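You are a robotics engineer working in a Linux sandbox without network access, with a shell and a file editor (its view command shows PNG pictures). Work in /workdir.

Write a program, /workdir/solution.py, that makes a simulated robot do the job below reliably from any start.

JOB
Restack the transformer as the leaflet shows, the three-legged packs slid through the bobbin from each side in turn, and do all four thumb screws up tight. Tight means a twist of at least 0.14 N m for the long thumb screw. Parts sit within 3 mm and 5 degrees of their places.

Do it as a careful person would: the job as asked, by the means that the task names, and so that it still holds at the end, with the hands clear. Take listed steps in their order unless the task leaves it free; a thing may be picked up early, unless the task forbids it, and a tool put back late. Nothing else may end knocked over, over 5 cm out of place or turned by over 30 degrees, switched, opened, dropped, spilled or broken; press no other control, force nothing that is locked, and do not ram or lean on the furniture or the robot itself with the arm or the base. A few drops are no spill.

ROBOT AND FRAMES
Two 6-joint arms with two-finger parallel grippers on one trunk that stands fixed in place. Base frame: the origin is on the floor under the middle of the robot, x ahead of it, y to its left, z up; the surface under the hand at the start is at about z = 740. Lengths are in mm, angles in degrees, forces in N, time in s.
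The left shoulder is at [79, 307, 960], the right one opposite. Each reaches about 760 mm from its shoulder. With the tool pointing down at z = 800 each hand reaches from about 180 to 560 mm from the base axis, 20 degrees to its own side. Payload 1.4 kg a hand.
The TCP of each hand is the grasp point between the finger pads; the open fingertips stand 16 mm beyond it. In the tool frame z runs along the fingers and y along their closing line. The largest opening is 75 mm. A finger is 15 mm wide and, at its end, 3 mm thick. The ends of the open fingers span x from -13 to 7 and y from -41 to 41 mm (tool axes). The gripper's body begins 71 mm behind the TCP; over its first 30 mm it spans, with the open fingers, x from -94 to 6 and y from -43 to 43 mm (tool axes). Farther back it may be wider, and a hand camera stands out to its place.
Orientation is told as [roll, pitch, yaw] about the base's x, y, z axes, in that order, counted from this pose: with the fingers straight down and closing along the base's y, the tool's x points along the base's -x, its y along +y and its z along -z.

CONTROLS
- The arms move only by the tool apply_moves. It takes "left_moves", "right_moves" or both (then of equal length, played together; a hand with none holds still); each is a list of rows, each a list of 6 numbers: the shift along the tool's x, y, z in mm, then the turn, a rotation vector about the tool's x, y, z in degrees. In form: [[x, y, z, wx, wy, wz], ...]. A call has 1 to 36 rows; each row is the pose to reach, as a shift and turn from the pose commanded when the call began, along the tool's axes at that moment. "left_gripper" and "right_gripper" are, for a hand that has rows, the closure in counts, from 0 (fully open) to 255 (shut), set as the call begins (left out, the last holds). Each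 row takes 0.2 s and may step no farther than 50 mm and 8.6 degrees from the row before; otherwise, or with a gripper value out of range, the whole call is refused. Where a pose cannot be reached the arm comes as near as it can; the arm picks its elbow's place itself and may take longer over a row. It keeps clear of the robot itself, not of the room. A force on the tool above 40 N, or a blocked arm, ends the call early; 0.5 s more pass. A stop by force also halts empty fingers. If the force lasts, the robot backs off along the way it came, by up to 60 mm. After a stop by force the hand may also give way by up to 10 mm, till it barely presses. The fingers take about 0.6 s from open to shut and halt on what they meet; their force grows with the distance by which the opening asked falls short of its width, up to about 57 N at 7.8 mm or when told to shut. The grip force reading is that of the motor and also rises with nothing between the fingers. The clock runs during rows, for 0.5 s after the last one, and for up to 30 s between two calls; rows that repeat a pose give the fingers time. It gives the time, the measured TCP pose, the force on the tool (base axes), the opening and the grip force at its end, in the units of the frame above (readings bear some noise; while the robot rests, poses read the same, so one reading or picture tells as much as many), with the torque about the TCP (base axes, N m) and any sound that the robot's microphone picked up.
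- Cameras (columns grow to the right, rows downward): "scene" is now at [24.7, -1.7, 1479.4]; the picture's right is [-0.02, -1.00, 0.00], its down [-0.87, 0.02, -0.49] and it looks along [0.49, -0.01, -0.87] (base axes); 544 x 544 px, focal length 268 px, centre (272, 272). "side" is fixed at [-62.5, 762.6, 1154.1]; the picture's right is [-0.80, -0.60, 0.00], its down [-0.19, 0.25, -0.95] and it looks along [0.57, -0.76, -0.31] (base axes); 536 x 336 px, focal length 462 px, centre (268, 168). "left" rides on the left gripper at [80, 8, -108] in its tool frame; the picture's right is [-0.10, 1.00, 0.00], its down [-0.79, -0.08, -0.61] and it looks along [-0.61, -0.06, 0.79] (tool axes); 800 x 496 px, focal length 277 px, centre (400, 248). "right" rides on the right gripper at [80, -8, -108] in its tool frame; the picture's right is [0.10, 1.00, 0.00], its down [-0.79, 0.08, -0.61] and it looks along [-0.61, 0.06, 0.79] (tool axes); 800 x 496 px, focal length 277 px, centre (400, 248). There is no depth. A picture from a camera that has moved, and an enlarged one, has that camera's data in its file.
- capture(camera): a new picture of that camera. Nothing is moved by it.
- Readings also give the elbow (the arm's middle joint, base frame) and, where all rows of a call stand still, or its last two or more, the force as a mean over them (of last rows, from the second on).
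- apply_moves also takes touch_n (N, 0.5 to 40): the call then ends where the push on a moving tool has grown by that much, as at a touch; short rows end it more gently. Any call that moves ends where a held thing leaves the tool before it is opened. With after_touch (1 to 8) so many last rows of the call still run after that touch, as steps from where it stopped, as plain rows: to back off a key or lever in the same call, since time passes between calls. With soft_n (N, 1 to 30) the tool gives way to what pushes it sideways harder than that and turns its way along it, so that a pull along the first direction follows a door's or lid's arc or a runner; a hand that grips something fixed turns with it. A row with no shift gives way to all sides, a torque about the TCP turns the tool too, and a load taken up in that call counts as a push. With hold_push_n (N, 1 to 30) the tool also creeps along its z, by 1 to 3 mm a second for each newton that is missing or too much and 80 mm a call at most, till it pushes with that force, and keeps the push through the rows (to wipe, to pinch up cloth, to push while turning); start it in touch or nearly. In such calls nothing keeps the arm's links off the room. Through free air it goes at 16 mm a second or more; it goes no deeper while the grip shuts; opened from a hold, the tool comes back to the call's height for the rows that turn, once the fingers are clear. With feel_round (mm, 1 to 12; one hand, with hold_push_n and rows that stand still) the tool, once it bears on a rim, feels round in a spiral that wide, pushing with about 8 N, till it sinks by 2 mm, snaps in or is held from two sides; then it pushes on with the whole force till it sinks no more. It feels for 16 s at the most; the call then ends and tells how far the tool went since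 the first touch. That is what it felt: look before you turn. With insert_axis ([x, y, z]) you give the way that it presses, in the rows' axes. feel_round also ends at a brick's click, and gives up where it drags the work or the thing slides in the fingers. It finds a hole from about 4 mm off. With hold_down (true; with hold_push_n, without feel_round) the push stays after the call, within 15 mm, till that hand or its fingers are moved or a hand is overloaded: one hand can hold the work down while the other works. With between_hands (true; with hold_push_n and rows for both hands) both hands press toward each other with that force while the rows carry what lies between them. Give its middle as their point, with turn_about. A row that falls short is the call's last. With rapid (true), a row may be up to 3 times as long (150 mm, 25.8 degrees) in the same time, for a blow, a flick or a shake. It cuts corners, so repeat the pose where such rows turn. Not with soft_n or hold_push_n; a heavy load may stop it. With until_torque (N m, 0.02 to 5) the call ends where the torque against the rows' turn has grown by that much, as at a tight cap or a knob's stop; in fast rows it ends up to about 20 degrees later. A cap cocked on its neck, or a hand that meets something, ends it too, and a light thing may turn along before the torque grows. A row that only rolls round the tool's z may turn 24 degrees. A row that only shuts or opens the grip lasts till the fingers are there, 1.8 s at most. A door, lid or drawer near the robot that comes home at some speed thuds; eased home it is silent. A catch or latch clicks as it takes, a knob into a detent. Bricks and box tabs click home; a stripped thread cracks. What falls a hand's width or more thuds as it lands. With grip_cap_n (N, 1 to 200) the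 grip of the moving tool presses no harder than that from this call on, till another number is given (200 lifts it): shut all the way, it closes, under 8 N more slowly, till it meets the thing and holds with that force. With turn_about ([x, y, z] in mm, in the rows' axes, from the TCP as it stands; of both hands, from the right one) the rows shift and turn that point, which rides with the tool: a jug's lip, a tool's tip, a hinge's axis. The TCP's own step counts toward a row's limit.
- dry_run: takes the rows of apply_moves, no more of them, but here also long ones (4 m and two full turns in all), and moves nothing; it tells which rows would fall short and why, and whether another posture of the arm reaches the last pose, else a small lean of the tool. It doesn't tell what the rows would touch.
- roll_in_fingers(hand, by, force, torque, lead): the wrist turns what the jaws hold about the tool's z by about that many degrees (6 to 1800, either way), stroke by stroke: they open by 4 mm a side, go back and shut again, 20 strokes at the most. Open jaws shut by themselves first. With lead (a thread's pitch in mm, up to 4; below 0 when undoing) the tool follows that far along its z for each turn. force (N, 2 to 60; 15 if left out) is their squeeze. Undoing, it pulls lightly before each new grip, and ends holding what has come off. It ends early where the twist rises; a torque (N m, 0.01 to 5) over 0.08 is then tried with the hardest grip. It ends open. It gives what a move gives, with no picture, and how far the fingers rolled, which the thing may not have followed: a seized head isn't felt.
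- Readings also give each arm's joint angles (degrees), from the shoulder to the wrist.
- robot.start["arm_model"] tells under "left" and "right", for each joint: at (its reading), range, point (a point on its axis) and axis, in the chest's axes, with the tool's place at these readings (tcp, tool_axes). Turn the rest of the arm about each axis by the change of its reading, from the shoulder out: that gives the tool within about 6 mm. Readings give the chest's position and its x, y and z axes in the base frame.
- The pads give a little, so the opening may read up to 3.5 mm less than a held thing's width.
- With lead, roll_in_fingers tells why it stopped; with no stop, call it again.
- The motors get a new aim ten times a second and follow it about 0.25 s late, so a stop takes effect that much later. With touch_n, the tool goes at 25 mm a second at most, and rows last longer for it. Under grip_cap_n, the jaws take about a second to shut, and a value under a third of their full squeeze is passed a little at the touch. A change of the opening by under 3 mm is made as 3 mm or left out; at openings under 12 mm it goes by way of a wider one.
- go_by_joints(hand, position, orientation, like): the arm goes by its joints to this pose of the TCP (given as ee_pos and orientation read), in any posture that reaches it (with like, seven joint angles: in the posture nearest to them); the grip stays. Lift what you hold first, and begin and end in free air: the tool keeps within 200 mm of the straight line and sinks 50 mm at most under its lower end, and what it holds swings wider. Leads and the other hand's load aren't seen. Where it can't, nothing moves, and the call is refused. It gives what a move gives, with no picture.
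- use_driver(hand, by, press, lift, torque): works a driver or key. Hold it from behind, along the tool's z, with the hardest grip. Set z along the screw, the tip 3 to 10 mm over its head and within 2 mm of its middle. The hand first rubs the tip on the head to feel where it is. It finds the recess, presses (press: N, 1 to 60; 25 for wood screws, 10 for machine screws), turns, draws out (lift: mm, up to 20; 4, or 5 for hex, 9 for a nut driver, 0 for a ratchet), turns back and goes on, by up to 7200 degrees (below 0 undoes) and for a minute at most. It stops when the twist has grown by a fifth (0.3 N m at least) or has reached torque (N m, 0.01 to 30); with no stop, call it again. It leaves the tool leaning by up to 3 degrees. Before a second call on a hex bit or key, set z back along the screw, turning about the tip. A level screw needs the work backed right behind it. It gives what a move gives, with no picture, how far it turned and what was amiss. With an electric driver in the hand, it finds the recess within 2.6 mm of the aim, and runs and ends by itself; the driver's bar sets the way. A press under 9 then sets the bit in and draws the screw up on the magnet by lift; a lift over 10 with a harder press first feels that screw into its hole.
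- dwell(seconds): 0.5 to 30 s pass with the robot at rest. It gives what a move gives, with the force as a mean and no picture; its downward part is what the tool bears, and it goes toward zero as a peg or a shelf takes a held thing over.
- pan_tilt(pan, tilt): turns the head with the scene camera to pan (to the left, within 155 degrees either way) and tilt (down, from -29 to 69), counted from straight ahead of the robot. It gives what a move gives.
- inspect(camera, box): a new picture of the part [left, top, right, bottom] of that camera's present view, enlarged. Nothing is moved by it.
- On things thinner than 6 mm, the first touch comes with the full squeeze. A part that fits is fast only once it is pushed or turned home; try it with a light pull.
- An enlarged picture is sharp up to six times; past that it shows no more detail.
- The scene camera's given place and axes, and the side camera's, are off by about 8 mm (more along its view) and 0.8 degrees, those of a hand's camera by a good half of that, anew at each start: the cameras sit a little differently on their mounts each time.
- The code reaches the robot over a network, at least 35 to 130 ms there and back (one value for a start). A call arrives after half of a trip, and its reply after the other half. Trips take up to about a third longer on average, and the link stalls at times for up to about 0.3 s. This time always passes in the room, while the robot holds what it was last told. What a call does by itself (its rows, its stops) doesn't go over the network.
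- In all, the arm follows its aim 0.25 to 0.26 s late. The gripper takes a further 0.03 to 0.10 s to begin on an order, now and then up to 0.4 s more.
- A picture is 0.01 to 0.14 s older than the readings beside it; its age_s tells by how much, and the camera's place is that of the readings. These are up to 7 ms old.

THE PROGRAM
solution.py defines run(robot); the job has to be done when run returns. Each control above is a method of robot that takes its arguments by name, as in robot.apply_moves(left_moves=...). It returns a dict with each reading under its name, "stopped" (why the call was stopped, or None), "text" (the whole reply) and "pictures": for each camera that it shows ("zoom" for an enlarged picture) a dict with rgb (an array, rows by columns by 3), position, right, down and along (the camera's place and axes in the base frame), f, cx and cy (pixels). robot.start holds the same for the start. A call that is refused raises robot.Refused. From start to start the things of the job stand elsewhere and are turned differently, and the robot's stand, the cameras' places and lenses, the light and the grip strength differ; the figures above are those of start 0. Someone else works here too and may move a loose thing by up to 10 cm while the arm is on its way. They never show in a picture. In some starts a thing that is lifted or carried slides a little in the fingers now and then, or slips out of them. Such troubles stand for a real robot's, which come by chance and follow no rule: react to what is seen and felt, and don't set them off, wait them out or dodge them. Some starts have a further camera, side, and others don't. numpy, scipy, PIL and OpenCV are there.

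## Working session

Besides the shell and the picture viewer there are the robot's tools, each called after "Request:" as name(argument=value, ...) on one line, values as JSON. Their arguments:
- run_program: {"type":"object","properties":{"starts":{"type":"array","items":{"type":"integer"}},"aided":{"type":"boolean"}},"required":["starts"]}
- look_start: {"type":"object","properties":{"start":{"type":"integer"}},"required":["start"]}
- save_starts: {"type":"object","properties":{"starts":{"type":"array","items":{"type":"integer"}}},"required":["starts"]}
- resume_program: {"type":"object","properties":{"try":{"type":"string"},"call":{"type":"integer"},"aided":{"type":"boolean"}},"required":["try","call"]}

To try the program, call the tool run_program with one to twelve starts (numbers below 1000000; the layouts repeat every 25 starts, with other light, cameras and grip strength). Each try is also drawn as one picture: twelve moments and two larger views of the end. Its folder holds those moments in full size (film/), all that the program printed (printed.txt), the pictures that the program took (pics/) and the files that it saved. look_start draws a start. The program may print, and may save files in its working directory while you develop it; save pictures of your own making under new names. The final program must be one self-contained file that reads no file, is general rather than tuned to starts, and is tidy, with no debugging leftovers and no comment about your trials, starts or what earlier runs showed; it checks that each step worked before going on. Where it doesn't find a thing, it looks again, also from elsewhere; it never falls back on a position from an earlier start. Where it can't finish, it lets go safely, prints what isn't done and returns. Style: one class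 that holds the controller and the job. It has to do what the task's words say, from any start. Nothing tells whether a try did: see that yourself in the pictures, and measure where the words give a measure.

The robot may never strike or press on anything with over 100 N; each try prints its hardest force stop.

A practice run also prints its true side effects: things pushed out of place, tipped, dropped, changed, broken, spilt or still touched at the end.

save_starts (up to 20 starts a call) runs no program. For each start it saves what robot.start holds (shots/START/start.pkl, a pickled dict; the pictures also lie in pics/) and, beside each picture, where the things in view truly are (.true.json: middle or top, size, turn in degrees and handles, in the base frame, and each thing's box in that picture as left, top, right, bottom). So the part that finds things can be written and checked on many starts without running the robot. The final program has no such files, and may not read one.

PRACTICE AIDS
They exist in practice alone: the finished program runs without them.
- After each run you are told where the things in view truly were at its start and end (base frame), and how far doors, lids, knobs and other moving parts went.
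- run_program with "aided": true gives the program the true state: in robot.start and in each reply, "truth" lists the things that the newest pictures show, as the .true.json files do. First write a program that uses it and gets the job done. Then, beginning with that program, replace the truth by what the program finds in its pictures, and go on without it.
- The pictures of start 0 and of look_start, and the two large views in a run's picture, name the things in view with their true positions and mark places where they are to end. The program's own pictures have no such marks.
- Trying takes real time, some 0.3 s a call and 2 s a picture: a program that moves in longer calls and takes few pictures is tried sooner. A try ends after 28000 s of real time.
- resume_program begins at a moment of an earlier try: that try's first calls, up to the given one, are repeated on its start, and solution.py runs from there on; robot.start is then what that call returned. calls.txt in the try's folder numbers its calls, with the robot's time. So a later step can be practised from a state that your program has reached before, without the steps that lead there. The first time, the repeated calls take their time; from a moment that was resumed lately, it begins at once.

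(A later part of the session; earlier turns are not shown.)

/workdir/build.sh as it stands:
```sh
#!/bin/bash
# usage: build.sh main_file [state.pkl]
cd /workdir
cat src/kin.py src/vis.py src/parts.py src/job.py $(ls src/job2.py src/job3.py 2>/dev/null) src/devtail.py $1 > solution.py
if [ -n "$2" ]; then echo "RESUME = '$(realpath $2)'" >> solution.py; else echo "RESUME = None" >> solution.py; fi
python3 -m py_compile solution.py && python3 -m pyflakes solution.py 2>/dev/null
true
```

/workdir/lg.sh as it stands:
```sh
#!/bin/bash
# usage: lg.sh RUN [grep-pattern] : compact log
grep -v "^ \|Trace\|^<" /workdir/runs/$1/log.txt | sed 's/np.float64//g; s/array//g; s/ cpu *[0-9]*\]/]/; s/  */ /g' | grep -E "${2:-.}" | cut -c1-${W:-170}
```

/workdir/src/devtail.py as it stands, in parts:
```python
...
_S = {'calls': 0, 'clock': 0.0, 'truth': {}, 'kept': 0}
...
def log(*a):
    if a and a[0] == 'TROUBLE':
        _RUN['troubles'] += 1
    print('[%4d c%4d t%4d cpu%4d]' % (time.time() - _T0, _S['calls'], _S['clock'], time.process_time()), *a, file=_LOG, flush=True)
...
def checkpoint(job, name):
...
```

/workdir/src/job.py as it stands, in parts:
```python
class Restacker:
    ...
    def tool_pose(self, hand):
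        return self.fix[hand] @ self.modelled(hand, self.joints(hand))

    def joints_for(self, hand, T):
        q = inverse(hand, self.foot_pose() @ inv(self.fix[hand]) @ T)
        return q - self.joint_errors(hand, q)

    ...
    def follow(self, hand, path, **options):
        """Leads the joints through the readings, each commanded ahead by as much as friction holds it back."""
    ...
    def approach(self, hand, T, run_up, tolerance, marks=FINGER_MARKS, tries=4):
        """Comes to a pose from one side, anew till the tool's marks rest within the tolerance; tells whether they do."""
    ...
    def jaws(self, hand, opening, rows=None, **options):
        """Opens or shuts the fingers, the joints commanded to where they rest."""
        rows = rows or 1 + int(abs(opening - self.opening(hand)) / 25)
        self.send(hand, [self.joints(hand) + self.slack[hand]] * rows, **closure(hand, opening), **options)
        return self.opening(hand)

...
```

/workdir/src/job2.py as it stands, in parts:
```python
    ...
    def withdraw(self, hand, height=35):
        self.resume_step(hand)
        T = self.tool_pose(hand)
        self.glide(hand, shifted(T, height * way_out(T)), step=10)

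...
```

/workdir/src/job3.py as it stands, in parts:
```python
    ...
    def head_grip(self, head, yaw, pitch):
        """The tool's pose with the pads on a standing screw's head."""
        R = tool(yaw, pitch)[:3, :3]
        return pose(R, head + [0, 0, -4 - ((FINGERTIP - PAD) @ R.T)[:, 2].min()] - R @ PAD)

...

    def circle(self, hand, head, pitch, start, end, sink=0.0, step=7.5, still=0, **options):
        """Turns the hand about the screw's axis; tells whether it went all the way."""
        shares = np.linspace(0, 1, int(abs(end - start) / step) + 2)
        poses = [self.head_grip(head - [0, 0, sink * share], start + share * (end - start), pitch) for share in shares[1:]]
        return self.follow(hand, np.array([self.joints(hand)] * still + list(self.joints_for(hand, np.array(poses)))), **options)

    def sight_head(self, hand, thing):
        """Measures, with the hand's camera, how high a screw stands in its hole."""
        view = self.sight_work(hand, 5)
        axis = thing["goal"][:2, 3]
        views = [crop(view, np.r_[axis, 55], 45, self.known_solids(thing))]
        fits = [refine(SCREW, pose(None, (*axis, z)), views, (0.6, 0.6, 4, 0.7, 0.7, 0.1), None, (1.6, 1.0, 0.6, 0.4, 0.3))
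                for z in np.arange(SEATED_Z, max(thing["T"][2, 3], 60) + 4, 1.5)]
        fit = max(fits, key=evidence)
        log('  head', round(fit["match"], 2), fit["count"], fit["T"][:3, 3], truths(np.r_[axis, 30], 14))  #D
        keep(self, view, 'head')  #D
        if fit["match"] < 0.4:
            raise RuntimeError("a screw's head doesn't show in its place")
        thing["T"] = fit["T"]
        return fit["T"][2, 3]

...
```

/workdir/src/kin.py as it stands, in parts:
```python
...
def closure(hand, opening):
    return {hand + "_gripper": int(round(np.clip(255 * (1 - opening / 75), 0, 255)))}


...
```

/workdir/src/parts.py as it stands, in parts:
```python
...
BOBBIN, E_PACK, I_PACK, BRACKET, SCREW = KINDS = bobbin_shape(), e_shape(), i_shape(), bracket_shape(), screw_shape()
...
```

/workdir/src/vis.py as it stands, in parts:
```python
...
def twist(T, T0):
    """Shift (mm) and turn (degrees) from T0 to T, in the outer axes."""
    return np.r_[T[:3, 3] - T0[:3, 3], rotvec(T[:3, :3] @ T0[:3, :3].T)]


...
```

```bash
cd /workdir && W=260 ./lg.sh 024_start0 | head -170
```

```text
[ 855 c 807 t1060] survey 0.6344814128722934 [ 0. -0.01 -0. 0. -0. 0. ]
[ 865 c 809 t1067] found thumb screw 0.59 [ 142.21 -162.55 -14.74 -53.72 67.98 62.43]
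[ 866 c 809 t1067] options []
[ 872 c 809 t1067] options [(12.2)]
[ 872 c 809 t1067] ASIDE thumb screw right 11.2 [ 142.21 -162.55 -14.74 -53.72 67.98 62.43] [16. 73. 40. 34. 96. 21.] [ 33. 35. 108. 18. 90. 26.]
[ 880 c 811 t1077] fixture 0.54 101 [ 0.12 0.15 -0.24 0. -0.02 0.01]
[ 881 c 811 t1077] look thumb screw 0.59 127 [ 0.94 0.05 -0.25 -0.85 0.26 -0.53]
[ 890 c 814 t1085] fixture 0.71 127 [-0.06 -0.98 1.43 -0.06 0. 0.02]
[ 896 c 816 t1089] fixture 0.68 51 [-0.35 -0. -1.15 -0.02 0.01 0.01]
[ 901 c 817 t1092] at pick [-0.65 0.35 0.48 0.36 0.16 -0.13]
[ 905 c 818 t1094] gripped 10.9 57.3
[ 910 c 820 t1096] grip 0.33 126 [ 3.2 0.5 4.66 -0.37 0.06 -0.28]
[ 921 c 822 t1100] grip 0.27 126 [ 4.09 0.75 1.45 -0.13 -0.01 0.85]
[ 939 c 827 t1107] options [(1.2)]
[ 939 c 827 t1107] STEP thumb screw right 1.2 [-125. -91.06 -11.77 -56.21 73.81 84.4 ] [ 43. 51. 81. 53. 93. -45.] [ 26. 36. 126. -56. 56. -8.]
[ 945 c 830 t1111] fixture 0.46 59 [-2.37 0.93 0.18 0. 0. 0.01]
[ 945 c 830 t1111] look thumb screw 0.73 140 [-1.02 1.1 0.34 0.26 -0.09 -6.11]
[ 950 c 832 t1114] look thumb screw 0.65 139 [ 1.08 -1.74 0.87 0.9 -0.1 -0.17]
[ 952 c 833 t1115] at pick [ 0.89 -0.54 0.69 -0.02 -0.09 0.45]
[ 958 c 834 t1117] gripped 16.4 56.8
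[ 961 c 836 t1119] grip 0.59 119 [ 1.15 -0.16 -2.18 -0.05 0.6 0.18]
[ 970 c 837 t1124] post left [-53. 170. 194.] [-28. 12. 118. 15. 114. 83.]
[ 979 c 839 t1129] scene 0.55 184 [ 0.59 -0.36 0.01 -0. 0. -0.03]
[ 980 c 840 t1129] work left 0.62 169 [ 0.88 0.26 0.2 -0.24 0.05 0.03]
[ 981 c 840 t1129] screw 0.56 215 [-27.01 -22.75 62.74] [-1.48 0.6 ] centre [-26.66 -21.89 95.73] ['long -26 -22 96 y-81 t2']
[ 981 c 840 t1129] grip [-1.7 0.97 0.74 0.12 1.11 -0.46]
[ 981 c 840 t1129] placed bracket 0.46 234 [ 1.15 -0.42 0.34]
[ 981 c 840 t1129] at [ 1.18 1.25 24.22 -1.49 0.6 -0.53] [ 0.73 0.3 24.24] []
[ 981 c 840 t1129] at [ 1.18 1.25 24.22 -1.49 0.6 -0.53] [ 0.73 0.3 24.24] []
[ 985 c 842 t1131] scene 0.55 181 [ 0.57 -0.41 0. 0. 0. -0.04]
[ 987 c 843 t1131] work left 0.6 180 [ 0.9 -0.38 0.96 -0.03 -0.29 0.03]
[ 987 c 843 t1131] again 0.6 172 [-0.01 0.05 0.07 0. -0.04 -0.01]
[ 987 c 843 t1131] screw 0.59 212 [-27.8 -23.8 44.68] [-0.04 0.57] centre [-27.48 -23.78 77.68] ['long -27 -24 78 y-80 t0']
[ 987 c 843 t1131] grip [-0.34 -0.66 0.08 -0.06 0.02 0.26]
[ 987 c 843 t1131] placed bracket 0.45 203 [ 1.01 -0.91 -1.03]
[ 987 c 843 t1131] at [ 0.42 -1.4 6.17 -0.04 0.57 0.02] [0.18 1.45 6.18] []
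[ 987 c 843 t1131] at [ 0.42 -1.4 6.17 -0.04 0.57 0.02] [0.18 1.45 6.18] []
[ 994 c 846 t1136] scene 0.55 180 [ 0.61 -0.34 0. 0. 0. -0.02]
[ 996 c 847 t1136] work left 0.61 173 [-0.01 -0.06 0.01 0.02 0.01 0. ]
[ 996 c 847 t1136] screw 0.61 209 [-27.81 -22.4 36.75] [-0.24 -0.02] centre [-27.82 -22.26 69.75] ['long -28 -22 70 y-80 t0']
[ 996 c 847 t1136] grip [ 0.73 -0.06 0.45 0.03 0.11 -0.11]
[ 996 c 847 t1136] placed bracket 0.44 182 [ 0.99 -1.02 -0.96]
[ 996 c 847 t1136] at [-0.2 0.28 -1.75 -0.24 -0.02 0.18] [0.19 0.1 1.75] []
[1001 c 848 t1138] at [-0.29 -0.5 -0.21 0.06 -0.09 0. ] [0.22 0.45 0.21] []
[1006 c 849 t1139] lower (0.7, 0) 16.1 11.7 [-28.81 -22.54 27.7 ]
[1012 c 850 t1140] lower (0.7, 0) 11.7 8.1 [-27.66 -22.13 24.11]
[1014 c 851 t1142] lower (0.7, 0) 8.1 3.3 [-28.61 -22.23 19.31]
[1015 c 852 t1142] scene 0.58 177 [ 0.56 -0.33 -0.01 0. 0. -0.05]
[1016 c 853 t1142] work left 0.57 177 [-0.07 -0.08 0.08 0.04 -0.07 -0.02]
[1016 c 853 t1142] placed bracket 0.42 176 [-0.04 -1.25 -0.41]
[1022 c 856 t1144] scene 0.57 177 [ 0.59 -0.33 -0. 0. 0. -0.02]
[1023 c 857 t1144] work left 0.59 176 [ 0.02 0.06 0.07 0.05 0.04 -0.03]
[1023 c 857 t1144] screw 0.62 135 [-26.83 -21.33 -0.67] [ 0.56 -0.76] centre [-27.27 -21.65 32.33] ['long -27 -22 32 y-80 t0']
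[1023 c 857 t1144] CHECKPOINT n7
[1023 c 857 t1144] strokes left -42 30.0 -90.0
[1035 c 861 t1156] work left 0.55 169 [-0.49 -2.01 0.44 -0.4 0.37 -0.15]
[1035 c 861 t1156] again 0.57 166 [-0.15 -0.13 0.19 -0.13 0.07 -0.14]
[1035 c 861 t1156] head 0.56 84 [ 27.57 -22.05 58.81] ['long 28 -22 32 y128 t0']
[1039 c 863 t1159] work left 0.53 262 [-0.14 0.14 -0.09 -0.23 0.29 0.11]
[1040 c 863 t1159] head 0.65 81 [ 27.64 -22.2 58.77] ['long 28 -22 32 y128 t0']
[1040 c 863 t1159] CHECKPOINT athead
[1056 c 864 t1162] fwd tq [0.04, -0.07, 0.02] F [-2.7, -0.2, 0.4] o 17.6 6.8 miss [ 2.98 3.67 -1.82 0.37 0.99 2.84] [(805.0, 19.0, 0)] [([510.0, 30.0, 791.0], 90.0), ([510.0, 30.0, 763.0], -90.0)] None
[1066 c 865 t1164] back tq [-0.03, 0.0, -0.01] F [-4.3, 2.5, -0.4] o 30.4 0.0 miss [ 2.17 -5.12 2.09 -0.01 -0.42 -2.3 ] [(805.0, 39.0, 0)] [([510.0, 30.0, 791.0], 90.0), ([510.0, 30.0, 763.0], -90.0)] None
[1081 c 866 t1167] fwd tq [0.05, -0.04, 0.01] F [-2.7, -1.0, 0.1] o 17.2 5.8 miss [ 3.13 3.43 -1.11 0.38 0.92 2.94] [(805.0, -70.0, 0)] [([510.0, 30.0, 791.0], 90.0), ([510.0, 30.0, 763.0], -90.0)] None
[1089 c 867 t1169] back tq [0.0, -0.01, 0.01] F [-2.8, 2.6, -0.2] o 30.0 0.1 miss [-0.29 -3.62 0.48 -0.07 -0.17 -0.8 ] [(805.0, -58.0, 0)] [([510.0, 30.0, 791.0], 90.0), ([510.0, 30.0, 763.0], -90.0)] None
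[1101 c 868 t1172] fwd tq [0.06, -0.04, 0.03] F [-2.7, -0.8, -0.5] o 17.2 5.3 miss [ 3.32 2.56 -1.09 -0.02 0.88 2.93] [(805.0, -162.0, 0)] [([510.0, 30.0, 791.0], 90.0), ([510.0, 30.0, 763.0], -90.0)] None
[1111 c 869 t1174] back tq [0.01, 0.05, 0.02] F [-0.7, 2.4, 0.0] o 30.0 0.1 miss [ 6.27 -5.67 1.69 0.69 -0.64 -4.06] [(805.0, -139.0, 0)] [([510.0, 30.0, 791.0], 90.0), ([510.0, 30.0, 763.0], -90.0)] None
[1122 c 870 t1177] fwd tq [0.04, -0.02, 0.04] F [-2.9, -1.3, 0.3] o 17.2 6.6 miss [ 2.93 3. -1.42 0.16 1.12 2.89] [(805.0, 110.0, 0)] [([510.0, 30.0, 791.0], 90.0), ([510.0, 30.0, 763.0], -90.0)] None
[1130 c 871 t1179] back tq [-0.01, -0.01, 0.04] F [-0.8, 2.0, 0.4] o 30.0 0.0 miss [ 4.75 -6.2 2.68 0.55 -0.38 -4.16] [(805.0, 130.0, 0)] [([510.0, 30.0, 791.0], 90.0), ([510.0, 30.0, 763.0], -90.0)] None
[1131 c 872 t1179] work left 0.58 232 [-0.39 -2.14 0.49 -0.03 0.11 -0.53]
[1131 c 872 t1179] again 0.58 231 [-0.03 -0.04 0.04 -0.02 0.01 -0.04]
[1131 c 872 t1179] head 0.6 77 [ 27.62 -22.19 57.89] ['long 28 -22 31 y130 t0']
[1143 c 873 t1182] fwd tq [0.02, -0.04, 0.0] F [-2.7, -0.2, 0.0] o 17.2 6.0 miss [ 2.67 4.2 -1.26 0.5 1.11 3.2 ] [(805.0, 23.0, 0)] [([510.0, 30.0, 791.0], 90.0), ([510.0, 30.0, 763.0], -90.0)] None
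[1150 c 874 t1185] back tq [-0.06, 0.01, 0.01] F [-1.2, 1.8, 1.1] o 30.0 0.1 miss [ 4.42 -4.32 1.35 0.89 -0.57 -3.88] [(805.0, 43.0, 0)] [([510.0, 30.0, 791.0], 90.0), ([510.0, 30.0, 763.0], -90.0)] None
[1163 c 875 t1187] fwd tq [0.02, -0.01, 0.01] F [-3.4, 2.1, -0.1] o 17.2 6.3 miss [ 2.61 5.27 -2.12 1.06 1.48 3.16] [(805.0, -66.0, 0)] [([510.0, 30.0, 791.0], 90.0), ([510.0, 30.0, 763.0], -90.0)] None
[1172 c 876 t1189] back tq [-0.04, 0.02, -0.01] F [-0.9, 2.4, 1.4] o 30.4 0.1 miss [ 4.73 -4.22 1.42 1.2 -0.51 -3.91] [(805.0, -39.0, 0)] [([510.0, 30.0, 791.0], 90.0), ([510.0, 30.0, 763.0], -90.0)] None
[1183 c 877 t1192] fwd tq [0.05, -0.02, 0.05] F [-3.4, 0.9, -0.5] o 17.2 6.6 miss [ 2.35 6.05 -2.19 1.17 1.26 3.38] [(804.0, -154.0, 0)] [([510.0, 30.0, 791.0], 90.0), ([510.0, 30.0, 763.0], -90.0)] None
[1193 c 878 t1194] back tq [-0.01, -0.01, -0.01] F [-0.4, 2.1, 0.0] o 30.4 0.4 miss [ 5.45 -4.33 2.15 0.97 -0.42 -3.95] [(804.0, -133.0, 0)] [([510.0, 30.0, 791.0], 90.0), ([510.0, 30.0, 763.0], -90.0)] None
[1204 c 879 t1197] fwd tq [0.04, -0.02, 0.04] F [-2.8, -0.2, 0.5] o 17.2 4.8 miss [ 2.51 4.97 -2.28 0.8 1.14 3.1 ] [(804.0, 114.0, 0)] [([510.0, 30.0, 791.0], 90.0), ([510.0, 30.0, 763.0], -90.0)] None
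[1212 c 880 t1199] back tq [-0.01, 0.01, -0.01] F [0.0, 1.1, 0.0] o 30.4 0.0 miss [ 4.74 -4.33 1.4 1.21 -0.39 -3.84] [(804.0, 140.0, 0)] [([510.0, 30.0, 791.0], 90.0), ([510.0, 30.0, 763.0], -90.0)] None
[1214 c 881 t1199] work left 0.58 233 [-1.09 -0.9 -0.05 -0.17 -0.04 0.38]
[1214 c 881 t1199] again 0.59 229 [-0.02 -0.01 0.01 -0. 0.01 0.02]
[1214 c 881 t1199] head 0.61 77 [ 27.63 -22.19 57.19] ['long 28 -22 30 y140 t0']
[1228 c 882 t1202] fwd tq [0.06, 0.03, 0.02] F [-2.9, 1.2, -0.5] o 17.6 6.0 miss [ 3.04 6.25 -2.55 1.26 1.05 3.37] [(804.0, 26.0, 0)] [([510.0, 30.0, 791.0], 90.0), ([510.0, 30.0, 763.0], -90.0)] None
[1239 c 883 t1205] back tq [0.0, 0.01, -0.01] F [-1.8, 2.2, 0.5] o 30.4 0.1 miss [ 4.65 -4.32 1.3 1.14 -0.36 -3.84] [(804.0, 51.0, 0)] [([510.0, 30.0, 791.0], 90.0), ([510.0, 30.0, 763.0], -90.0)] None
[1254 c 884 t1207] fwd tq [0.02, -0.02, 0.03] F [-1.7, 1.1, -0.3] o 17.2 5.5 miss [ 2.33 6.39 -2.05 1.26 0.41 1.92] [(804.0, -66.0, 0)] [([510.0, 30.0, 791.0], 90.0), ([510.0, 30.0, 763.0], -90.0)] None
[1265 c 885 t1210] back tq [-0.02, 0.0, -0.01] F [-0.7, 1.9, 1.5] o 30.4 0.7 miss [ 5.65 -4.12 1.73 1.11 -0.61 -3.88] [(804.0, -43.0, 0)] [([510.0, 30.0, 791.0], 90.0), ([510.0, 30.0, 763.0], -90.0)] None
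[1279 c 886 t1212] fwd tq [0.0, -0.04, 0.05] F [-3.2, 1.1, -0.1] o 17.2 5.4 miss [ 2.84 5.27 -2.24 0.87 1. 3.24] [(804.0, -155.0, 0)] [([510.0, 30.0, 791.0], 90.0), ([510.0, 30.0, 763.0], -90.0)] None
[1290 c 887 t1215] back tq [-0.01, -0.02, 0.02] F [-3.9, 2.9, 0.2] o 30.4 0.0 miss [ 1.24 -4.95 1.22 0.27 -0.46 -2.35] [(804.0, -132.0, 0)] [([510.0, 30.0, 791.0], 90.0), ([510.0, 30.0, 763.0], -90.0)] None
[1303 c 888 t1217] fwd tq [0.0, 0.0, 0.01] F [-2.8, 1.2, 0.3] o 17.6 6.3 miss [ 3.02 6.08 -2.67 1.26 1.12 3.24] [(803.0, 115.0, 0)] [([510.0, 30.0, 791.0], 90.0), ([510.0, 30.0, 763.0], -90.0)] None
[1312 c 889 t1220] back tq [0.0, 0.02, -0.02] F [-2.9, 3.6, 0.4] o 30.4 0.0 miss [ 0.14 -4.4 1.36 0.05 -0.22 -1.3 ] [(804.0, 139.0, 0)] [([510.0, 30.0, 791.0], 90.0), ([510.0, 30.0, 763.0], -90.0)] None
[1314 c 890 t1220] work left 0.55 270 [ 0.13 1.17 -0.23 0.09 0.04 0.04]
[1314 c 890 t1220] head 0.71 74 [ 27.65 -22.21 56.44] ['long 28 -22 30 y139 t0']
[1325 c 891 t1223] fwd tq [0.02, 0.01, 0.04] F [-2.9, 1.4, 0.8] o 17.6 5.8 miss [ 2.43 5.4 -1.96 0.87 1.05 3.28] [(803.0, 26.0, 0)] [([510.0, 30.0, 791.0], 90.0), ([510.0, 30.0, 763.0], -90.0)] None
[1333 c 892 t1225] back tq [-0.03, -0.03, -0.04] F [-1.5, 1.4, 0.2] o 30.4 0.0 miss [ 5.57 -4.98 1.16 0.92 -0.49 -4.02] [(803.0, 48.0, 0)] [([510.0, 30.0, 791.0], 90.0), ([510.0, 30.0, 763.0], -90.0)] None
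[1344 c 893 t1228] fwd tq [0.01, -0.02, 0.03] F [-3.7, 0.3, -0.1] o 17.2 5.9 miss [ 3.25 5.49 -2.73 0.9 0.75 3.22] [(803.0, -66.0, 0)] [([510.0, 30.0, 791.0], 90.0), ([510.0, 30.0, 763.0], -90.0)] None
[1353 c 894 t1230] back tq [0.0, 0.01, 0.0] F [-0.7, 2.0, 0.6] o 30.4 0.0 miss [ 4.64 -5.3 1.94 0.91 -0.61 -3.98] [(803.0, -47.0, 0)] [([510.0, 30.0, 791.0], 90.0), ([510.0, 30.0, 763.0], -90.0)] None
[1368 c 895 t1233] fwd tq [0.05, 0.03, 0.01] F [-2.4, 1.7, -0.5] o 17.2 6.1 miss [ 3.01 5.07 -1.84 0.79 0.18 1.82] [(803.0, -157.0, 0)] [([510.0, 30.0, 791.0], 90.0), ([510.0, 30.0, 763.0], -90.0)] None
[1379 c 896 t1235] back tq [-0.05, 0.02, -0.02] F [-1.2, 2.2, -0.1] o 30.0 0.1 miss [ 5.16 -5.29 1.63 0.99 -0.45 -3.95] [(803.0, -130.0, 0)] [([510.0, 30.0, 791.0], 90.0), ([510.0, 30.0, 763.0], -90.0)] None
[1395 c 897 t1238] fwd tq [0.07, -0.02, 0.07] F [-3.1, 1.4, 0.2] o 17.2 6.3 miss [ 2.97 5.47 -2.27 0.98 0.98 3.13] [(803.0, 114.0, 0)] [([510.0, 30.0, 791.0], 90.0), ([510.0, 30.0, 763.0], -90.0)] None
[1403 c 898 t1240] back tq [-0.03, 0.02, 0.01] F [-0.6, 1.3, 0.7] o 30.4 0.1 miss [ 5.05 -5.09 1.32 1.03 -0.53 -3.84] [(803.0, 140.0, 0)] [([510.0, 30.0, 791.0], 90.0), ([510.0, 30.0, 763.0], -90.0)] None
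[1405 c 899 t1240] work left 0.57 233 [ 0.1 -0.96 0.23 0. -0.01 -0.24]
[1405 c 899 t1240] head 0.6 73 [ 27.64 -22.2 55.8 ] ['long 28 -22 29 y141 t0']
[1420 c 900 t1243] fwd tq [0.03, 0.01, 0.04] F [-3.9, 1.8, -0.6] o 17.6 6.4 miss [ 2.62 6.06 -2.56 1.26 1.25 3.18] [(803.0, 26.0, 0)] [([510.0, 30.0, 791.0], 90.0), ([510.0, 30.0, 763.0], -90.0)] None
[1431 c 901 t1245] back tq [-0.02, -0.03, -0.01] F [-1.3, 2.1, 0.7] o 30.4 0.1 miss [ 4.49 -4.43 1.38 1.17 -0.46 -3.97] [(803.0, 45.0, 0)] [([510.0, 30.0, 791.0], 90.0), ([510.0, 30.0, 763.0], -90.0)] None
[1445 c 902 t1248] fwd tq [0.0, 0.0, 0.05] F [-2.3, 1.5, 0.0] o 17.2 5.8 miss [ 2.85 6.18 -2.44 1.26 1.18 3.39] [(802.0, -65.0, 0)] [([510.0, 30.0, 791.0], 90.0), ([510.0, 30.0, 763.0], -90.0)] None
[1455 c 903 t1250] back tq [-0.01, 0.01, -0.02] F [-1.7, 2.1, 1.3] o 30.4 0.0 miss [ 3.69 -4.83 0.89 0.89 -0.27 -4.01] [(802.0, -42.0, 0)] [([510.0, 30.0, 791.0], 90.0), ([510.0, 30.0, 763.0], -90.0)] None
[1472 c 904 t1253] fwd tq [0.01, -0.01, 0.0] F [-2.4, 1.0, 0.4] o 17.2 5.9 miss [ 2.8 6.28 -2.84 1.27 1.1 3.31] [(802.0, -155.0, 0)] [([510.0, 30.0, 791.0], 90.0), ([510.0, 30.0, 763.0], -90.0)] None
[1485 c 905 t1255] back tq [0.02, -0.03, 0.04] F [-2.7, 2.0, -0.2] o 30.4 0.0 miss [ 1.78 -4.68 0.96 0.49 -0.43 -2.07] [(802.0, -129.0, 0)] [([510.0, 30.0, 791.0], 90.0), ([510.0, 30.0, 763.0], -90.0)] None
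[1501 c 906 t1258] fwd tq [0.04, -0.04, 0.08] F [-3.7, 1.8, -0.7] o 17.2 5.9 miss [ 2.34 6.41 -2.71 1.18 0.23 1.89] [(802.0, 114.0, 0)] [([510.0, 30.0, 791.0], 90.0), ([510.0, 30.0, 763.0], -90.0)] None
[1514 c 907 t1260] back tq [0.01, 0.02, 0.0] F [-0.3, 2.2, -0.1] o 30.4 0.2 miss [ 5. -4.53 1.29 1.05 -0.4 -3.84] [(802.0, 138.0, 0)] [([510.0, 30.0, 791.0], 90.0), ([510.0, 30.0, 763.0], -90.0)] None
[1516 c 908 t1260] work left 0.58 228 [ 0.41 -0.05 0.25 -0. -0. -0.32]
[1516 c 908 t1260] head 0.62 66 [ 27.61 -22.17 55.1 ] ['long 28 -22 28 y139 t0']
[1531 c 909 t1263] fwd tq [0.03, 0.0, 0.04] F [-3.5, 1.2, 0.4] o 17.2 5.9 miss [ 2.63 6.48 -3.53 1.36 1.27 3.42] [(802.0, 24.0, 0)] [([510.0, 30.0, 791.0], 90.0), ([510.0, 30.0, 763.0], -90.0)] None
[1542 c 910 t1265] back tq [-0.03, -0.02, -0.04] F [-3.2, 3.1, 0.2] o 30.4 0.2 miss [ 0.15 -3.86 0.88 0.29 -0.07 -1.25] [(802.0, 44.0, 0)] [([510.0, 30.0, 791.0], 90.0), ([510.0, 30.0, 763.0], -90.0)] None
[1556 c 911 t1268] fwd tq [0.05, -0.03, 0.03] F [-3.1, 1.6, -0.1] o 17.2 6.1 miss [ 2.92 6.08 -2.08 1.11 0.85 3.32] [(802.0, -65.0, 0)] [([510.0, 30.0, 791.0], 90.0), ([510.0, 30.0, 763.0], -90.0)] None
[1566 c 912 t1271] back tq [0.0, 0.0, -0.02] F [-3.1, 3.5, 0.9] o 30.4 0.0 miss [ 1.54 -4.63 1.55 0.5 -0.45 -2.37] [(802.0, -40.0, 0)] [([510.0, 30.0, 791.0], 90.0), ([510.0, 30.0, 763.0], -90.0)] None
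[1582 c 915 t1274] work left 0.66 138 [ 0.59 2.23 -0.26 0.72 -0.1 0.56]
[1582 c 915 t1274] again 0.67 153 [ 0.01 -0.01 0. 0.02 -0.03 0.05]
[1582 c 915 t1274] head 0.59 73 [ 27.57 -21.9 55.11] ['long 28 -22 28 y-49 t0']
[1582 c 915 t1274] CHECKPOINT seated
[1583 c 916 t1276] free tq [0.02, 0.01, 0.02] F [3.1, -1.6, -0.1] o 30.4 0.0 miss [-1.32 1.76 -2.98 0.25 0.45 0.05] [(802.0, -49.0, 0)] [([510.0, 30.0, 791.0], 90.0), ([510.0, 30.0, 763.0], -90.0)] None
[1584 c 917 t1277] free tq [0.04, 0.04, 0.03] F [2.5, -1.4, -0.1] o 30.4 0.0 miss [-1.52 1.79 -2.45 0.22 0.34 0.02] [(802.0, -49.0, 0)] [([510.0, 30.0, 791.0], 90.0), ([510.0, 30.0, 763.0], -90.0)] None
[1599 c 920 t1280] grip16.6 tq [-0.04, 0.01, 0.07] F [-0.4, 0.9, -0.5] o 17.6 6.9 miss [-1.14 2.31 -2.5 0.45 0.59 0.53] [(802.0, -53.0, 0)] [([510.0, 30.0, 791.0], 90.0), ([510.0, 30.0, 763.0], -90.0)] None
[1607 c 921 t1281] grip16.6 tq [-0.07, -0.01, 0.02] F [-0.3, 0.5, 0.0] o 17.6 6.7 miss [-1.09 2.57 -2.61 0.53 0.35 0.66] [(802.0, -56.0, 0)] [([510.0, 30.0, 791.0], 90.0), ([510.0, 30.0, 763.0], -90.0)] None
[1616 c 922 t1283] grip16.6 tq [0.02, -0.06, 0.04] F [-0.4, 1.1, -2.1] o 17.6 6.0 miss [-0.81 2.76 -2.72 0.32 0.36 0.22] [(802.0, -61.0, 0)] [([510.0, 30.0, 791.0], 90.0), ([510.0, 30.0, 763.0], -90.0)] None
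[1625 c 923 t1284] grip16.6 tq [0.04, 0.0, 0.05] F [-0.1, 0.3, -4.1] o 17.6 6.7 miss [-1.13 2.62 -2.93 0.46 0.44 0.48] [(802.0, -64.0, 0)] [([510.0, 30.0, 791.0], 90.0), ([510.0, 30.0, 763.0], -90.0)] None
[1634 c 924 t1285] grip16.6 tq [0.01, 0.01, 0.06] F [-1.6, 0.9, 0.1] o 17.2 5.7 miss [-1.39 3.52 -3.12 0.45 0.52 0.6 ] [(802.0, -66.0, 0)] [([510.0, 30.0, 791.0], 90.0), ([510.0, 30.0, 763.0], -90.0)] None
[1651 c 927 t1288] grip15.5 tq [0.01, 0.02, 0.06] F [-0.8, 1.5, -0.1] o 17.2 10.1 miss [-1.29 3.53 -2.83 0.56 0.13 0.66] [(802.0, -70.0, 0)] [([510.0, 30.0, 791.0], 90.0), ([510.0, 30.0, 763.0], -90.0)] None
[1660 c 928 t1289] grip15.5 tq [-0.01, 0.0, 0.06] F [-2.5, 0.9, -0.5] o 17.2 9.7 miss [-1.06 3.64 -2.93 0.94 0.41 0.63] [(802.0, -73.0, 0)] [([510.0, 30.0, 791.0], 90.0), ([510.0, 30.0, 763.0], -90.0)] None
[1669 c 929 t1291] grip15.5 tq [0.01, 0.03, 0.02] F [-2.2, 1.6, -0.4] o 17.2 10.2 miss [-1.04 3.69 -2.99 0.93 0.24 0.71] [(802.0, -77.0, 0)] [([510.0, 30.0, 791.0], 90.0), ([510.0, 30.0, 763.0], -90.0)] None
[1677 c 930 t1292] grip15.5 tq [0.0, 0.0, 0.08] F [-2.6, 1.4, -0.4] o 17.2 10.1 miss [-0.63 4.17 -3. 0.99 0.45 0.57] [(802.0, -81.0, 0)] [([510.0, 30.0, 791.0], 90.0), ([510.0, 30.0, 763.0], -90.0)] None
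[1685 c 931 t1293] grip15.5 tq [0.0, -0.01, 0.07] F [-3.2, 1.2, 0.4] o 17.2 9.3 miss [-0.21 4.37 -3.28 0.86 0.11 0.51] [(802.0, -85.0, 0)] [([510.0, 30.0, 791.0], 90.0), ([510.0, 30.0, 763.0], -90.0)] None
[1699 c 934 t1296] grip14 tq [0.07, 0.04, 0.04] F [-2.4, 1.2, -0.1] o 16.8 16.8 miss [-0.18 4.38 -3.54 1.04 0.21 0.72] [(802.0, -87.0, 0)] [([510.0, 30.0, 791.0], 90.0), ([510.0, 30.0, 763.0], -90.0)] None
[1707 c 935 t1298] grip14 tq [0.05, -0.02, 0.03] F [-3.9, 2.6, -0.6] o 16.8 15.9 miss [-0.14 4.19 -3.74 1.25 0.28 0.44] [(802.0, -92.0, 0)] [([510.0, 30.0, 791.0], 90.0), ([510.0, 30.0, 763.0], -90.0)] None
[1714 c 936 t1299] grip14 tq [0.05, 0.01, 0.04] F [-4.1, 0.9, -1.1] o 16.8 16.4 miss [ 0.04 4.85 -3.7 1.25 0.08 0.68] [(802.0, -95.0, 0)] [([510.0, 30.0, 791.0], 90.0), ([510.0, 30.0, 763.0], -90.0)] None
[1721 c 937 t1300] grip14 tq [0.0, -0.05, 0.09] F [-3.8, 0.4, -2.1] o 16.8 15.9 miss [ 0.12 5.04 -3.56 1.19 -0.29 0.75] [(802.0, -98.0, 0)] [([510.0, 30.0, 791.0], 90.0), ([510.0, 30.0, 763.0], -90.0)] None
[1728 c 938 t1301] grip14 tq [0.09, 0.02, 0.09] F [-3.6, 1.0, -1.7] o 16.8 16.1 miss [ 0.42 5.15 -3.79 1.05 -0.09 0.88] [(802.0, -102.0, 0)] [([510.0, 30.0, 791.0], 90.0), ([510.0, 30.0, 763.0], -90.0)] None
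[1732 c 940 t1302] work left 0.52 214 [ 2.37 2.37 -0.91 -0.75 -0.33 0.07]
[1732 c 940 t1302] again 0.6 152 [-0.26 0.35 0.45 -0.07 -0.19 0.03]
[1733 c 940 t1302] head 0.52 57 [ 27.23 -22.07 54.39] ['long 28 -22 28 y-102 t0']
```

View /workdir/runs/024_start0/film.png

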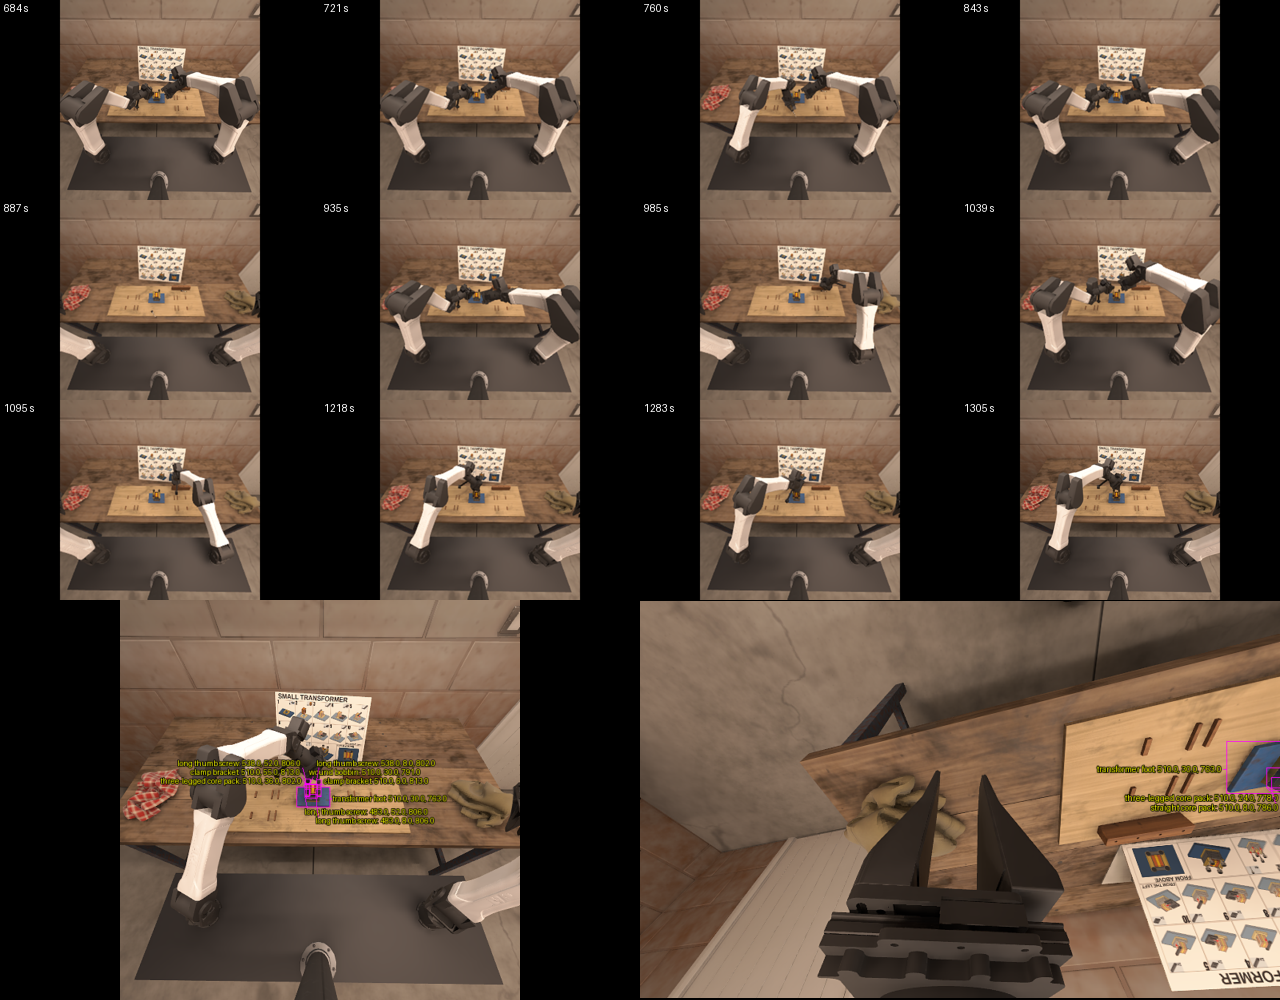

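```bash
cd /workdir && python3 - <<'EOF'
import re
s = open('src/job3.py').read()
old = s[s.index("    def circle(self, hand, head"):s.index("    def sight_head")]
new = '''    def circle(self, hand, head, pitch, start, end, step, lead=0.7, still=0, **options):
        """Turns the hand about the screw's axis; the wrist, which follows more slowly than the arm, is led ahead."""
        n = int(abs(end - start) / step) + 1
        wrist, arm = (self.joints_for(hand, np.array([self.head_grip(head, start + (end - start) * np.clip(k / n, 0, 1), pitch) for k in rows]))
                      for rows in (np.arange(1, n + 2 + still), np.arange(1, n + 2 + still) - lead))
        return self.follow(hand, np.c_[arm[:, :3], wrist[:, 3:]], **options)

'''
s = s.replace(old, new)
open('src/job3.py', 'w').write(s)
EOF
cat > exp/m4.py <<'EOF'
def tell(job, hand, T, tag, head):
    r = job.reply
    t = [(x['centre'][2], x['yaw']) for x in _S['last_truth'] if 'long' in x['name'] and np.linalg.norm(np.array(x['centre'][:2]) - _S['foot'][:2] - T[:2, 3]) < 20]
    f = [(x['centre'][:2], x['yaw']) for x in _S['last_truth'] if 'foot' in x['name']]
    F = np.array(r.get(hand + '_mean force', r[hand + '_wrist_force']))
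    tz = r[hand + '_torque'][2] + np.cross(job.tool_pose(hand)[:3, 3] - head, F)[2] / 1000
    log(tag, 'tq', r[hand + '_torque'], 'ax %.2f' % tz, 'F', F, 'o', r[hand + '_opening'], r[hand + '_grip_force'], 'miss', twist(job.tool_pose(hand), T).round(1), t, f, r['stopped'])
    return tz
def main(job):
    thing = [t for t in job.things if t['kind'] is SCREW and t['placed']][1]
    hand, pitch, start, end = 'left', -42, 30.0, -90.0
    head = np.r_[thing['goal'][:2, 3], 55.5]
    job.circle(hand, head, pitch, -10, start, 15, rapid=True, **closure(hand, 32))
    for k, (lead, step) in enumerate(((0.5, 21), (0.5, 21), (1, 21), (1, 21), (0.75, 21), (0.75, 21), (0.75, 16), (0.75, 16), (0.75, 16))):
        job.circle(hand, head, pitch, start, end, step, lead, rapid=True, **closure(hand, 15.5))
        tell(job, hand, job.head_grip(head, end, pitch), 'fwd %s %s' % (lead, step), head)
        job.circle(hand, head, pitch, end, start, step, lead, rapid=True, **closure(hand, 32))
        tell(job, hand, job.head_grip(head, start, pitch), 'back', head)
    job.sight_head(hand, thing)
    checkpoint(job, 'seated')
    yaw = start
    job.approach(hand, job.head_grip(head, start, pitch), (0, 0, 4), 1.0, tries=2)
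    for k in range(2):
        job.circle(hand, head, pitch, yaw, yaw - 3, 4, 0, 1)
        yaw -= 3
        tell(job, hand, job.head_grip(head, yaw, pitch), 'free', head)
    print(job.reply['text'][-900:])
    for opening, n in ((14, 6), (12, 6), (0, 8)):
        job.jaws(hand, 26, 2)
        job.jaws(hand, opening, 3)
        for k in range(n):
            job.circle(hand, head, pitch, yaw, yaw - 3, 4, 0, 1)
            yaw -= 3
            if tell(job, hand, job.head_grip(head, yaw, pitch), 'grip%s' % opening, head) > 0.9:
                break
    job.jaws(hand, 30, 3)
    job.sight_head(hand, thing)
    job.withdraw(hand)
BUDGET, TROUBLES = 1500, 2
EOF
./build.sh exp/m4.py runs/024_start0/state_0915_seated.pkl; tail -3 runs/024_start0/calls.txt
```

```text
939 1302.9 s apply_moves
940 1302.9 s inspect
941 1304.6 s apply_moves
```

Request:
resume_program(try="024_start0", call=915, aided=true)

```text
start 0: the program ran to its end; ended at 1315 s after 20 calls; force stops 0; side effects: tf screw2 is still touched; tf bracket0 is still touched; picture: runs/025_start0/film.png
truly, at the start (base frame, mm): wound bobbin middle [403.0, 68.0, 779.0], turned -15.0 degrees; straight core pack middle [415.0, 285.0, 763.0], turned -90.0 degrees; three-legged core pack middle [415.0, -135.0, 763.0], turned -90.0 degrees; straight core pack middle [415.0, -225.0, 763.0], turned -90.0 degrees; three-legged core pack middle [415.0, 195.0, 763.0], turned 90.0 degrees; straight core pack middle [520.0, 285.0, 763.0], turned -90.0 degrees; three-legged core pack middle [520.0, -135.0, 763.0], turned -90.0 degrees; straight core pack middle [520.0, -225.0, 763.0], turned -90.0 degrees; three-legged core pack middle [520.0, 195.0, 763.0], turned 90.0 degrees;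 clamp bracket middle [506.0, -349.0, 759.0], turned -158.0 degrees; clamp bracket middle [526.0, 440.0, 754.0], turned 172.0 degrees; long thumb screw middle [669.0, -81.0, 753.0], turned 0.0 degrees; long thumb screw middle [645.0, -159.0, 758.0], turned -40.0 degrees; long thumb screw middle [659.0, -13.0, 754.0], turned -26.0 degrees; long thumb screw middle [588.0, -223.0, 758.0], turned -163.0 degrees; transformer parts board middle [500.0, 30.0, 766.0], turned -90.0 degrees
truly, at the end (base frame, mm): wound bobbin middle [522.0, 20.0, 791.0], turned 96.0 degrees; straight core pack middle [520.0, 42.0, 778.0], turned -84.0 degrees; three-legged core pack middle [522.0, 14.0, 778.0], turned -84.0 degrees; straight core pack middle [524.0, -2.0, 786.0], turned -84.0 degrees; three-legged core pack middle [521.0, 25.0, 786.0], turned 96.0 degrees; straight core pack middle [520.0, 42.0, 794.0], turned -84.0 degrees; three-legged core pack middle [523.0, 14.0, 794.0], turned -84.0 degrees; straight core pack middle [524.0, -3.0, 802.0], turned -84.0 degrees; three-legged core pack middle [521.0, 25.0, 802.0], turned 96.0 degrees; clamp bracket middle [524.0, -5.0, 813.0], turned -83.0 degrees; clamp bracket middle [519.0, 44.0, 813.0], turned 96.0 degrees; long thumb screw middle [492.0, 39.0, 806.0], turned 41.0 degrees; long thumb screw middle [497.0, -5.0, 805.0], turned -51.0 degrees; long thumb screw middle [552.0, 1.0, 801.0], turned 112.0 degrees; long thumb screw middle [547.0, 44.0, 805.0], turned 74.0 degrees; transformer foot middle [522.0, 20.0, 763.0], turned -84.0 degrees
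in(job)
    ~~~~^^^^^
  File "solution.py", line 2091, in main
    job.sight_head(hand, thing)
    ~~~~~~~~~~~~~~^^^^^^^^^^^^^
  File "solution.py", line 1958, in sight_head
    view = self.sight_work(hand, 5)
  File "solution.py", line 1586, in sight_work
    raise RuntimeError("the foot doesn't show in the %s hand's picture" % hand)
RuntimeError: the foot doesn't show in the left hand's picture
```

```bash
cd /workdir && W=260 ./lg.sh 025_start0 | head -70
```

```text
[ 781 c 917 t1277] fwd 0.5 21 tq [0.01, 0.02, 0.07] ax 0.11 F [-3.1 1.9 0.7] o 16.8 8.6 miss [ 1. 4.2 -2.4 0.4 -0.2 1.2] [(802.0, -163.0)] [([510.0, 30.0], -90.0)] None
[ 790 c 918 t1279] back tq [-0.03, 0.01, -0.01] ax -0.03 F [-1. 1.2 -0.4] o 32.0 0.1 miss [ 2.4 -5.8 0. -0.4 -0.2 -0.9] [(802.0, -164.0)] [([510.0, 30.0], -90.0)] None
[ 800 c 919 t1281] fwd 0.5 21 tq [0.01, -0.01, 0.04] ax 0.09 F [-3.7 2.5 -0.7] o 17.2 7.9 miss [ 0.5 4.9 -2.6 0.8 0.6 1.4] [(801.0, 126.0)] [([510.0, 30.0], -90.0)] None
[ 812 c 920 t1283] back tq [0.03, 0.06, -0.08] ax -0.14 F [-8.3 5. 1.9] o 31.6 0.1 miss [-19.1 12.6 -4.4 4.9 5.1 -2.1] [(801.0, 106.0)] [([510.0, 30.0], -90.0)] None
[ 827 c 921 t1286] fwd 1 21 tq [0.03, -0.03, 0.01] ax 0.05 F [-3.5 2.8 0.3] o 15.6 0.0 miss [-5.1 6.5 -2.4 1. 2.2 1.5] [(801.0, 110.0)] [([520.0, 22.0], -85.0)] None
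[ 838 c 922 t1288] back tq [0.0, 0.01, -0.01] ax -0.09 F [-4.5 6.5 1.4] o 31.2 0.1 miss [-8.2 9.5 -1.4 3.9 1.9 -0.8] [] [([522.0, 20.0], -84.0)] None
[ 847 c 923 t1290] fwd 1 21 tq [0.0, 0.05, -0.01] ax 0.02 F [-2.1 1.2 0.8] o 15.2 0.0 miss [ 2. 5. 4.3 -0.1 -0.9 0.9] [] [([522.0, 20.0], -84.0)] None
[ 856 c 924 t1292] back tq [0.01, 0.0, 0.04] ax -0.03 F [-6. 5.8 -0.1] o 32.0 0.0 miss [-9.6 8.5 -1.2 2.8 2.6 -1. ] [] [([522.0, 20.0], -84.0)] None
[ 865 c 925 t1294] fwd 0.75 21 tq [0.03, 0.04, 0.0] ax 0.05 F [-4.1 0.8 0. ] o 16.0 0.1 miss [-2.7 4.6 -0.6 0.6 1.6 1.3] [] [([522.0, 20.0], -84.0)] None
[ 874 c 926 t1296] back tq [-0.01, 0.02, -0.04] ax -0.08 F [-4.2 2. 0.4] o 32.0 0.3 miss [-7.8 2.5 -1.7 1.1 1. -0.8] [] [([522.0, 20.0], -84.0)] None
[ 884 c 927 t1299] fwd 0.75 21 tq [0.04, 0.04, 0.01] ax 0.05 F [-3.8 1.9 0.2] o 16.0 0.0 miss [-3.1 4.4 -1.3 0.4 1. 1.2] [] [([522.0, 20.0], -84.0)] None
[ 892 c 928 t1301] back tq [-0.02, -0.02, -0.05] ax -0.08 F [-5.6 3.9 1.8] o 31.6 0.1 miss [-7.9 9.8 -3.1 3.7 2.9 -1.5] [] [([522.0, 20.0], -84.0)] None
[ 902 c 929 t1303] fwd 0.75 16 tq [0.03, -0.05, 0.0] ax 0.06 F [-5.3 2.3 0.4] o 15.2 0.1 miss [-2.4 3.4 -0.9 0.3 1.2 0.7] [] [([522.0, 20.0], -84.0)] None
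[ 913 c 930 t1305] back tq [0.0, 0.04, -0.02] ax -0.08 F [-5.2 4.3 1.6] o 32.0 0.2 miss [-10. 6.5 -2.4 3. 2.4 -1.4] [] [([522.0, 20.0], -84.0)] None
[ 921 c 931 t1308] fwd 0.75 16 tq [0.05, -0.02, -0.01] ax 0.05 F [-4.7 1. 0.2] o 14.8 0.0 miss [-2.8 3.9 -0.1 0. 1. 0.9] [] [([522.0, 20.0], -84.0)] None
[ 930 c 932 t1310] back tq [-0.03, 0.01, -0.01] ax -0.04 F [-1.7 2. -0.3] o 32.0 0.0 miss [-1.8 -3.2 1. -0.2 -0. -0.5] [] [([522.0, 20.0], -84.0)] None
[ 938 c 933 t1313] fwd 0.75 16 tq [0.0, -0.02, -0.03] ax 0.01 F [-3.8 1.6 0.5] o 16.0 0.0 miss [-2.6 3.5 0.3 0.4 1. 0.9] [] [([522.0, 20.0], -84.0)] None
[ 948 c 934 t1315] back tq [-0.01, 0.03, -0.03] ax -0.09 F [-4.6 3.8 1.3] o 31.6 0.0 miss [-10. 6.4 -2.6 2.8 2.4 -1. ] [] [([522.0, 20.0], -84.0)] None
[ 950 c 935 t1315] work left 0.26 335 [ 11.95 -10. -0.37 -2.14 -0.47 2.68]
RuntimeError: the foot doesn't show in the left hand's picture
```

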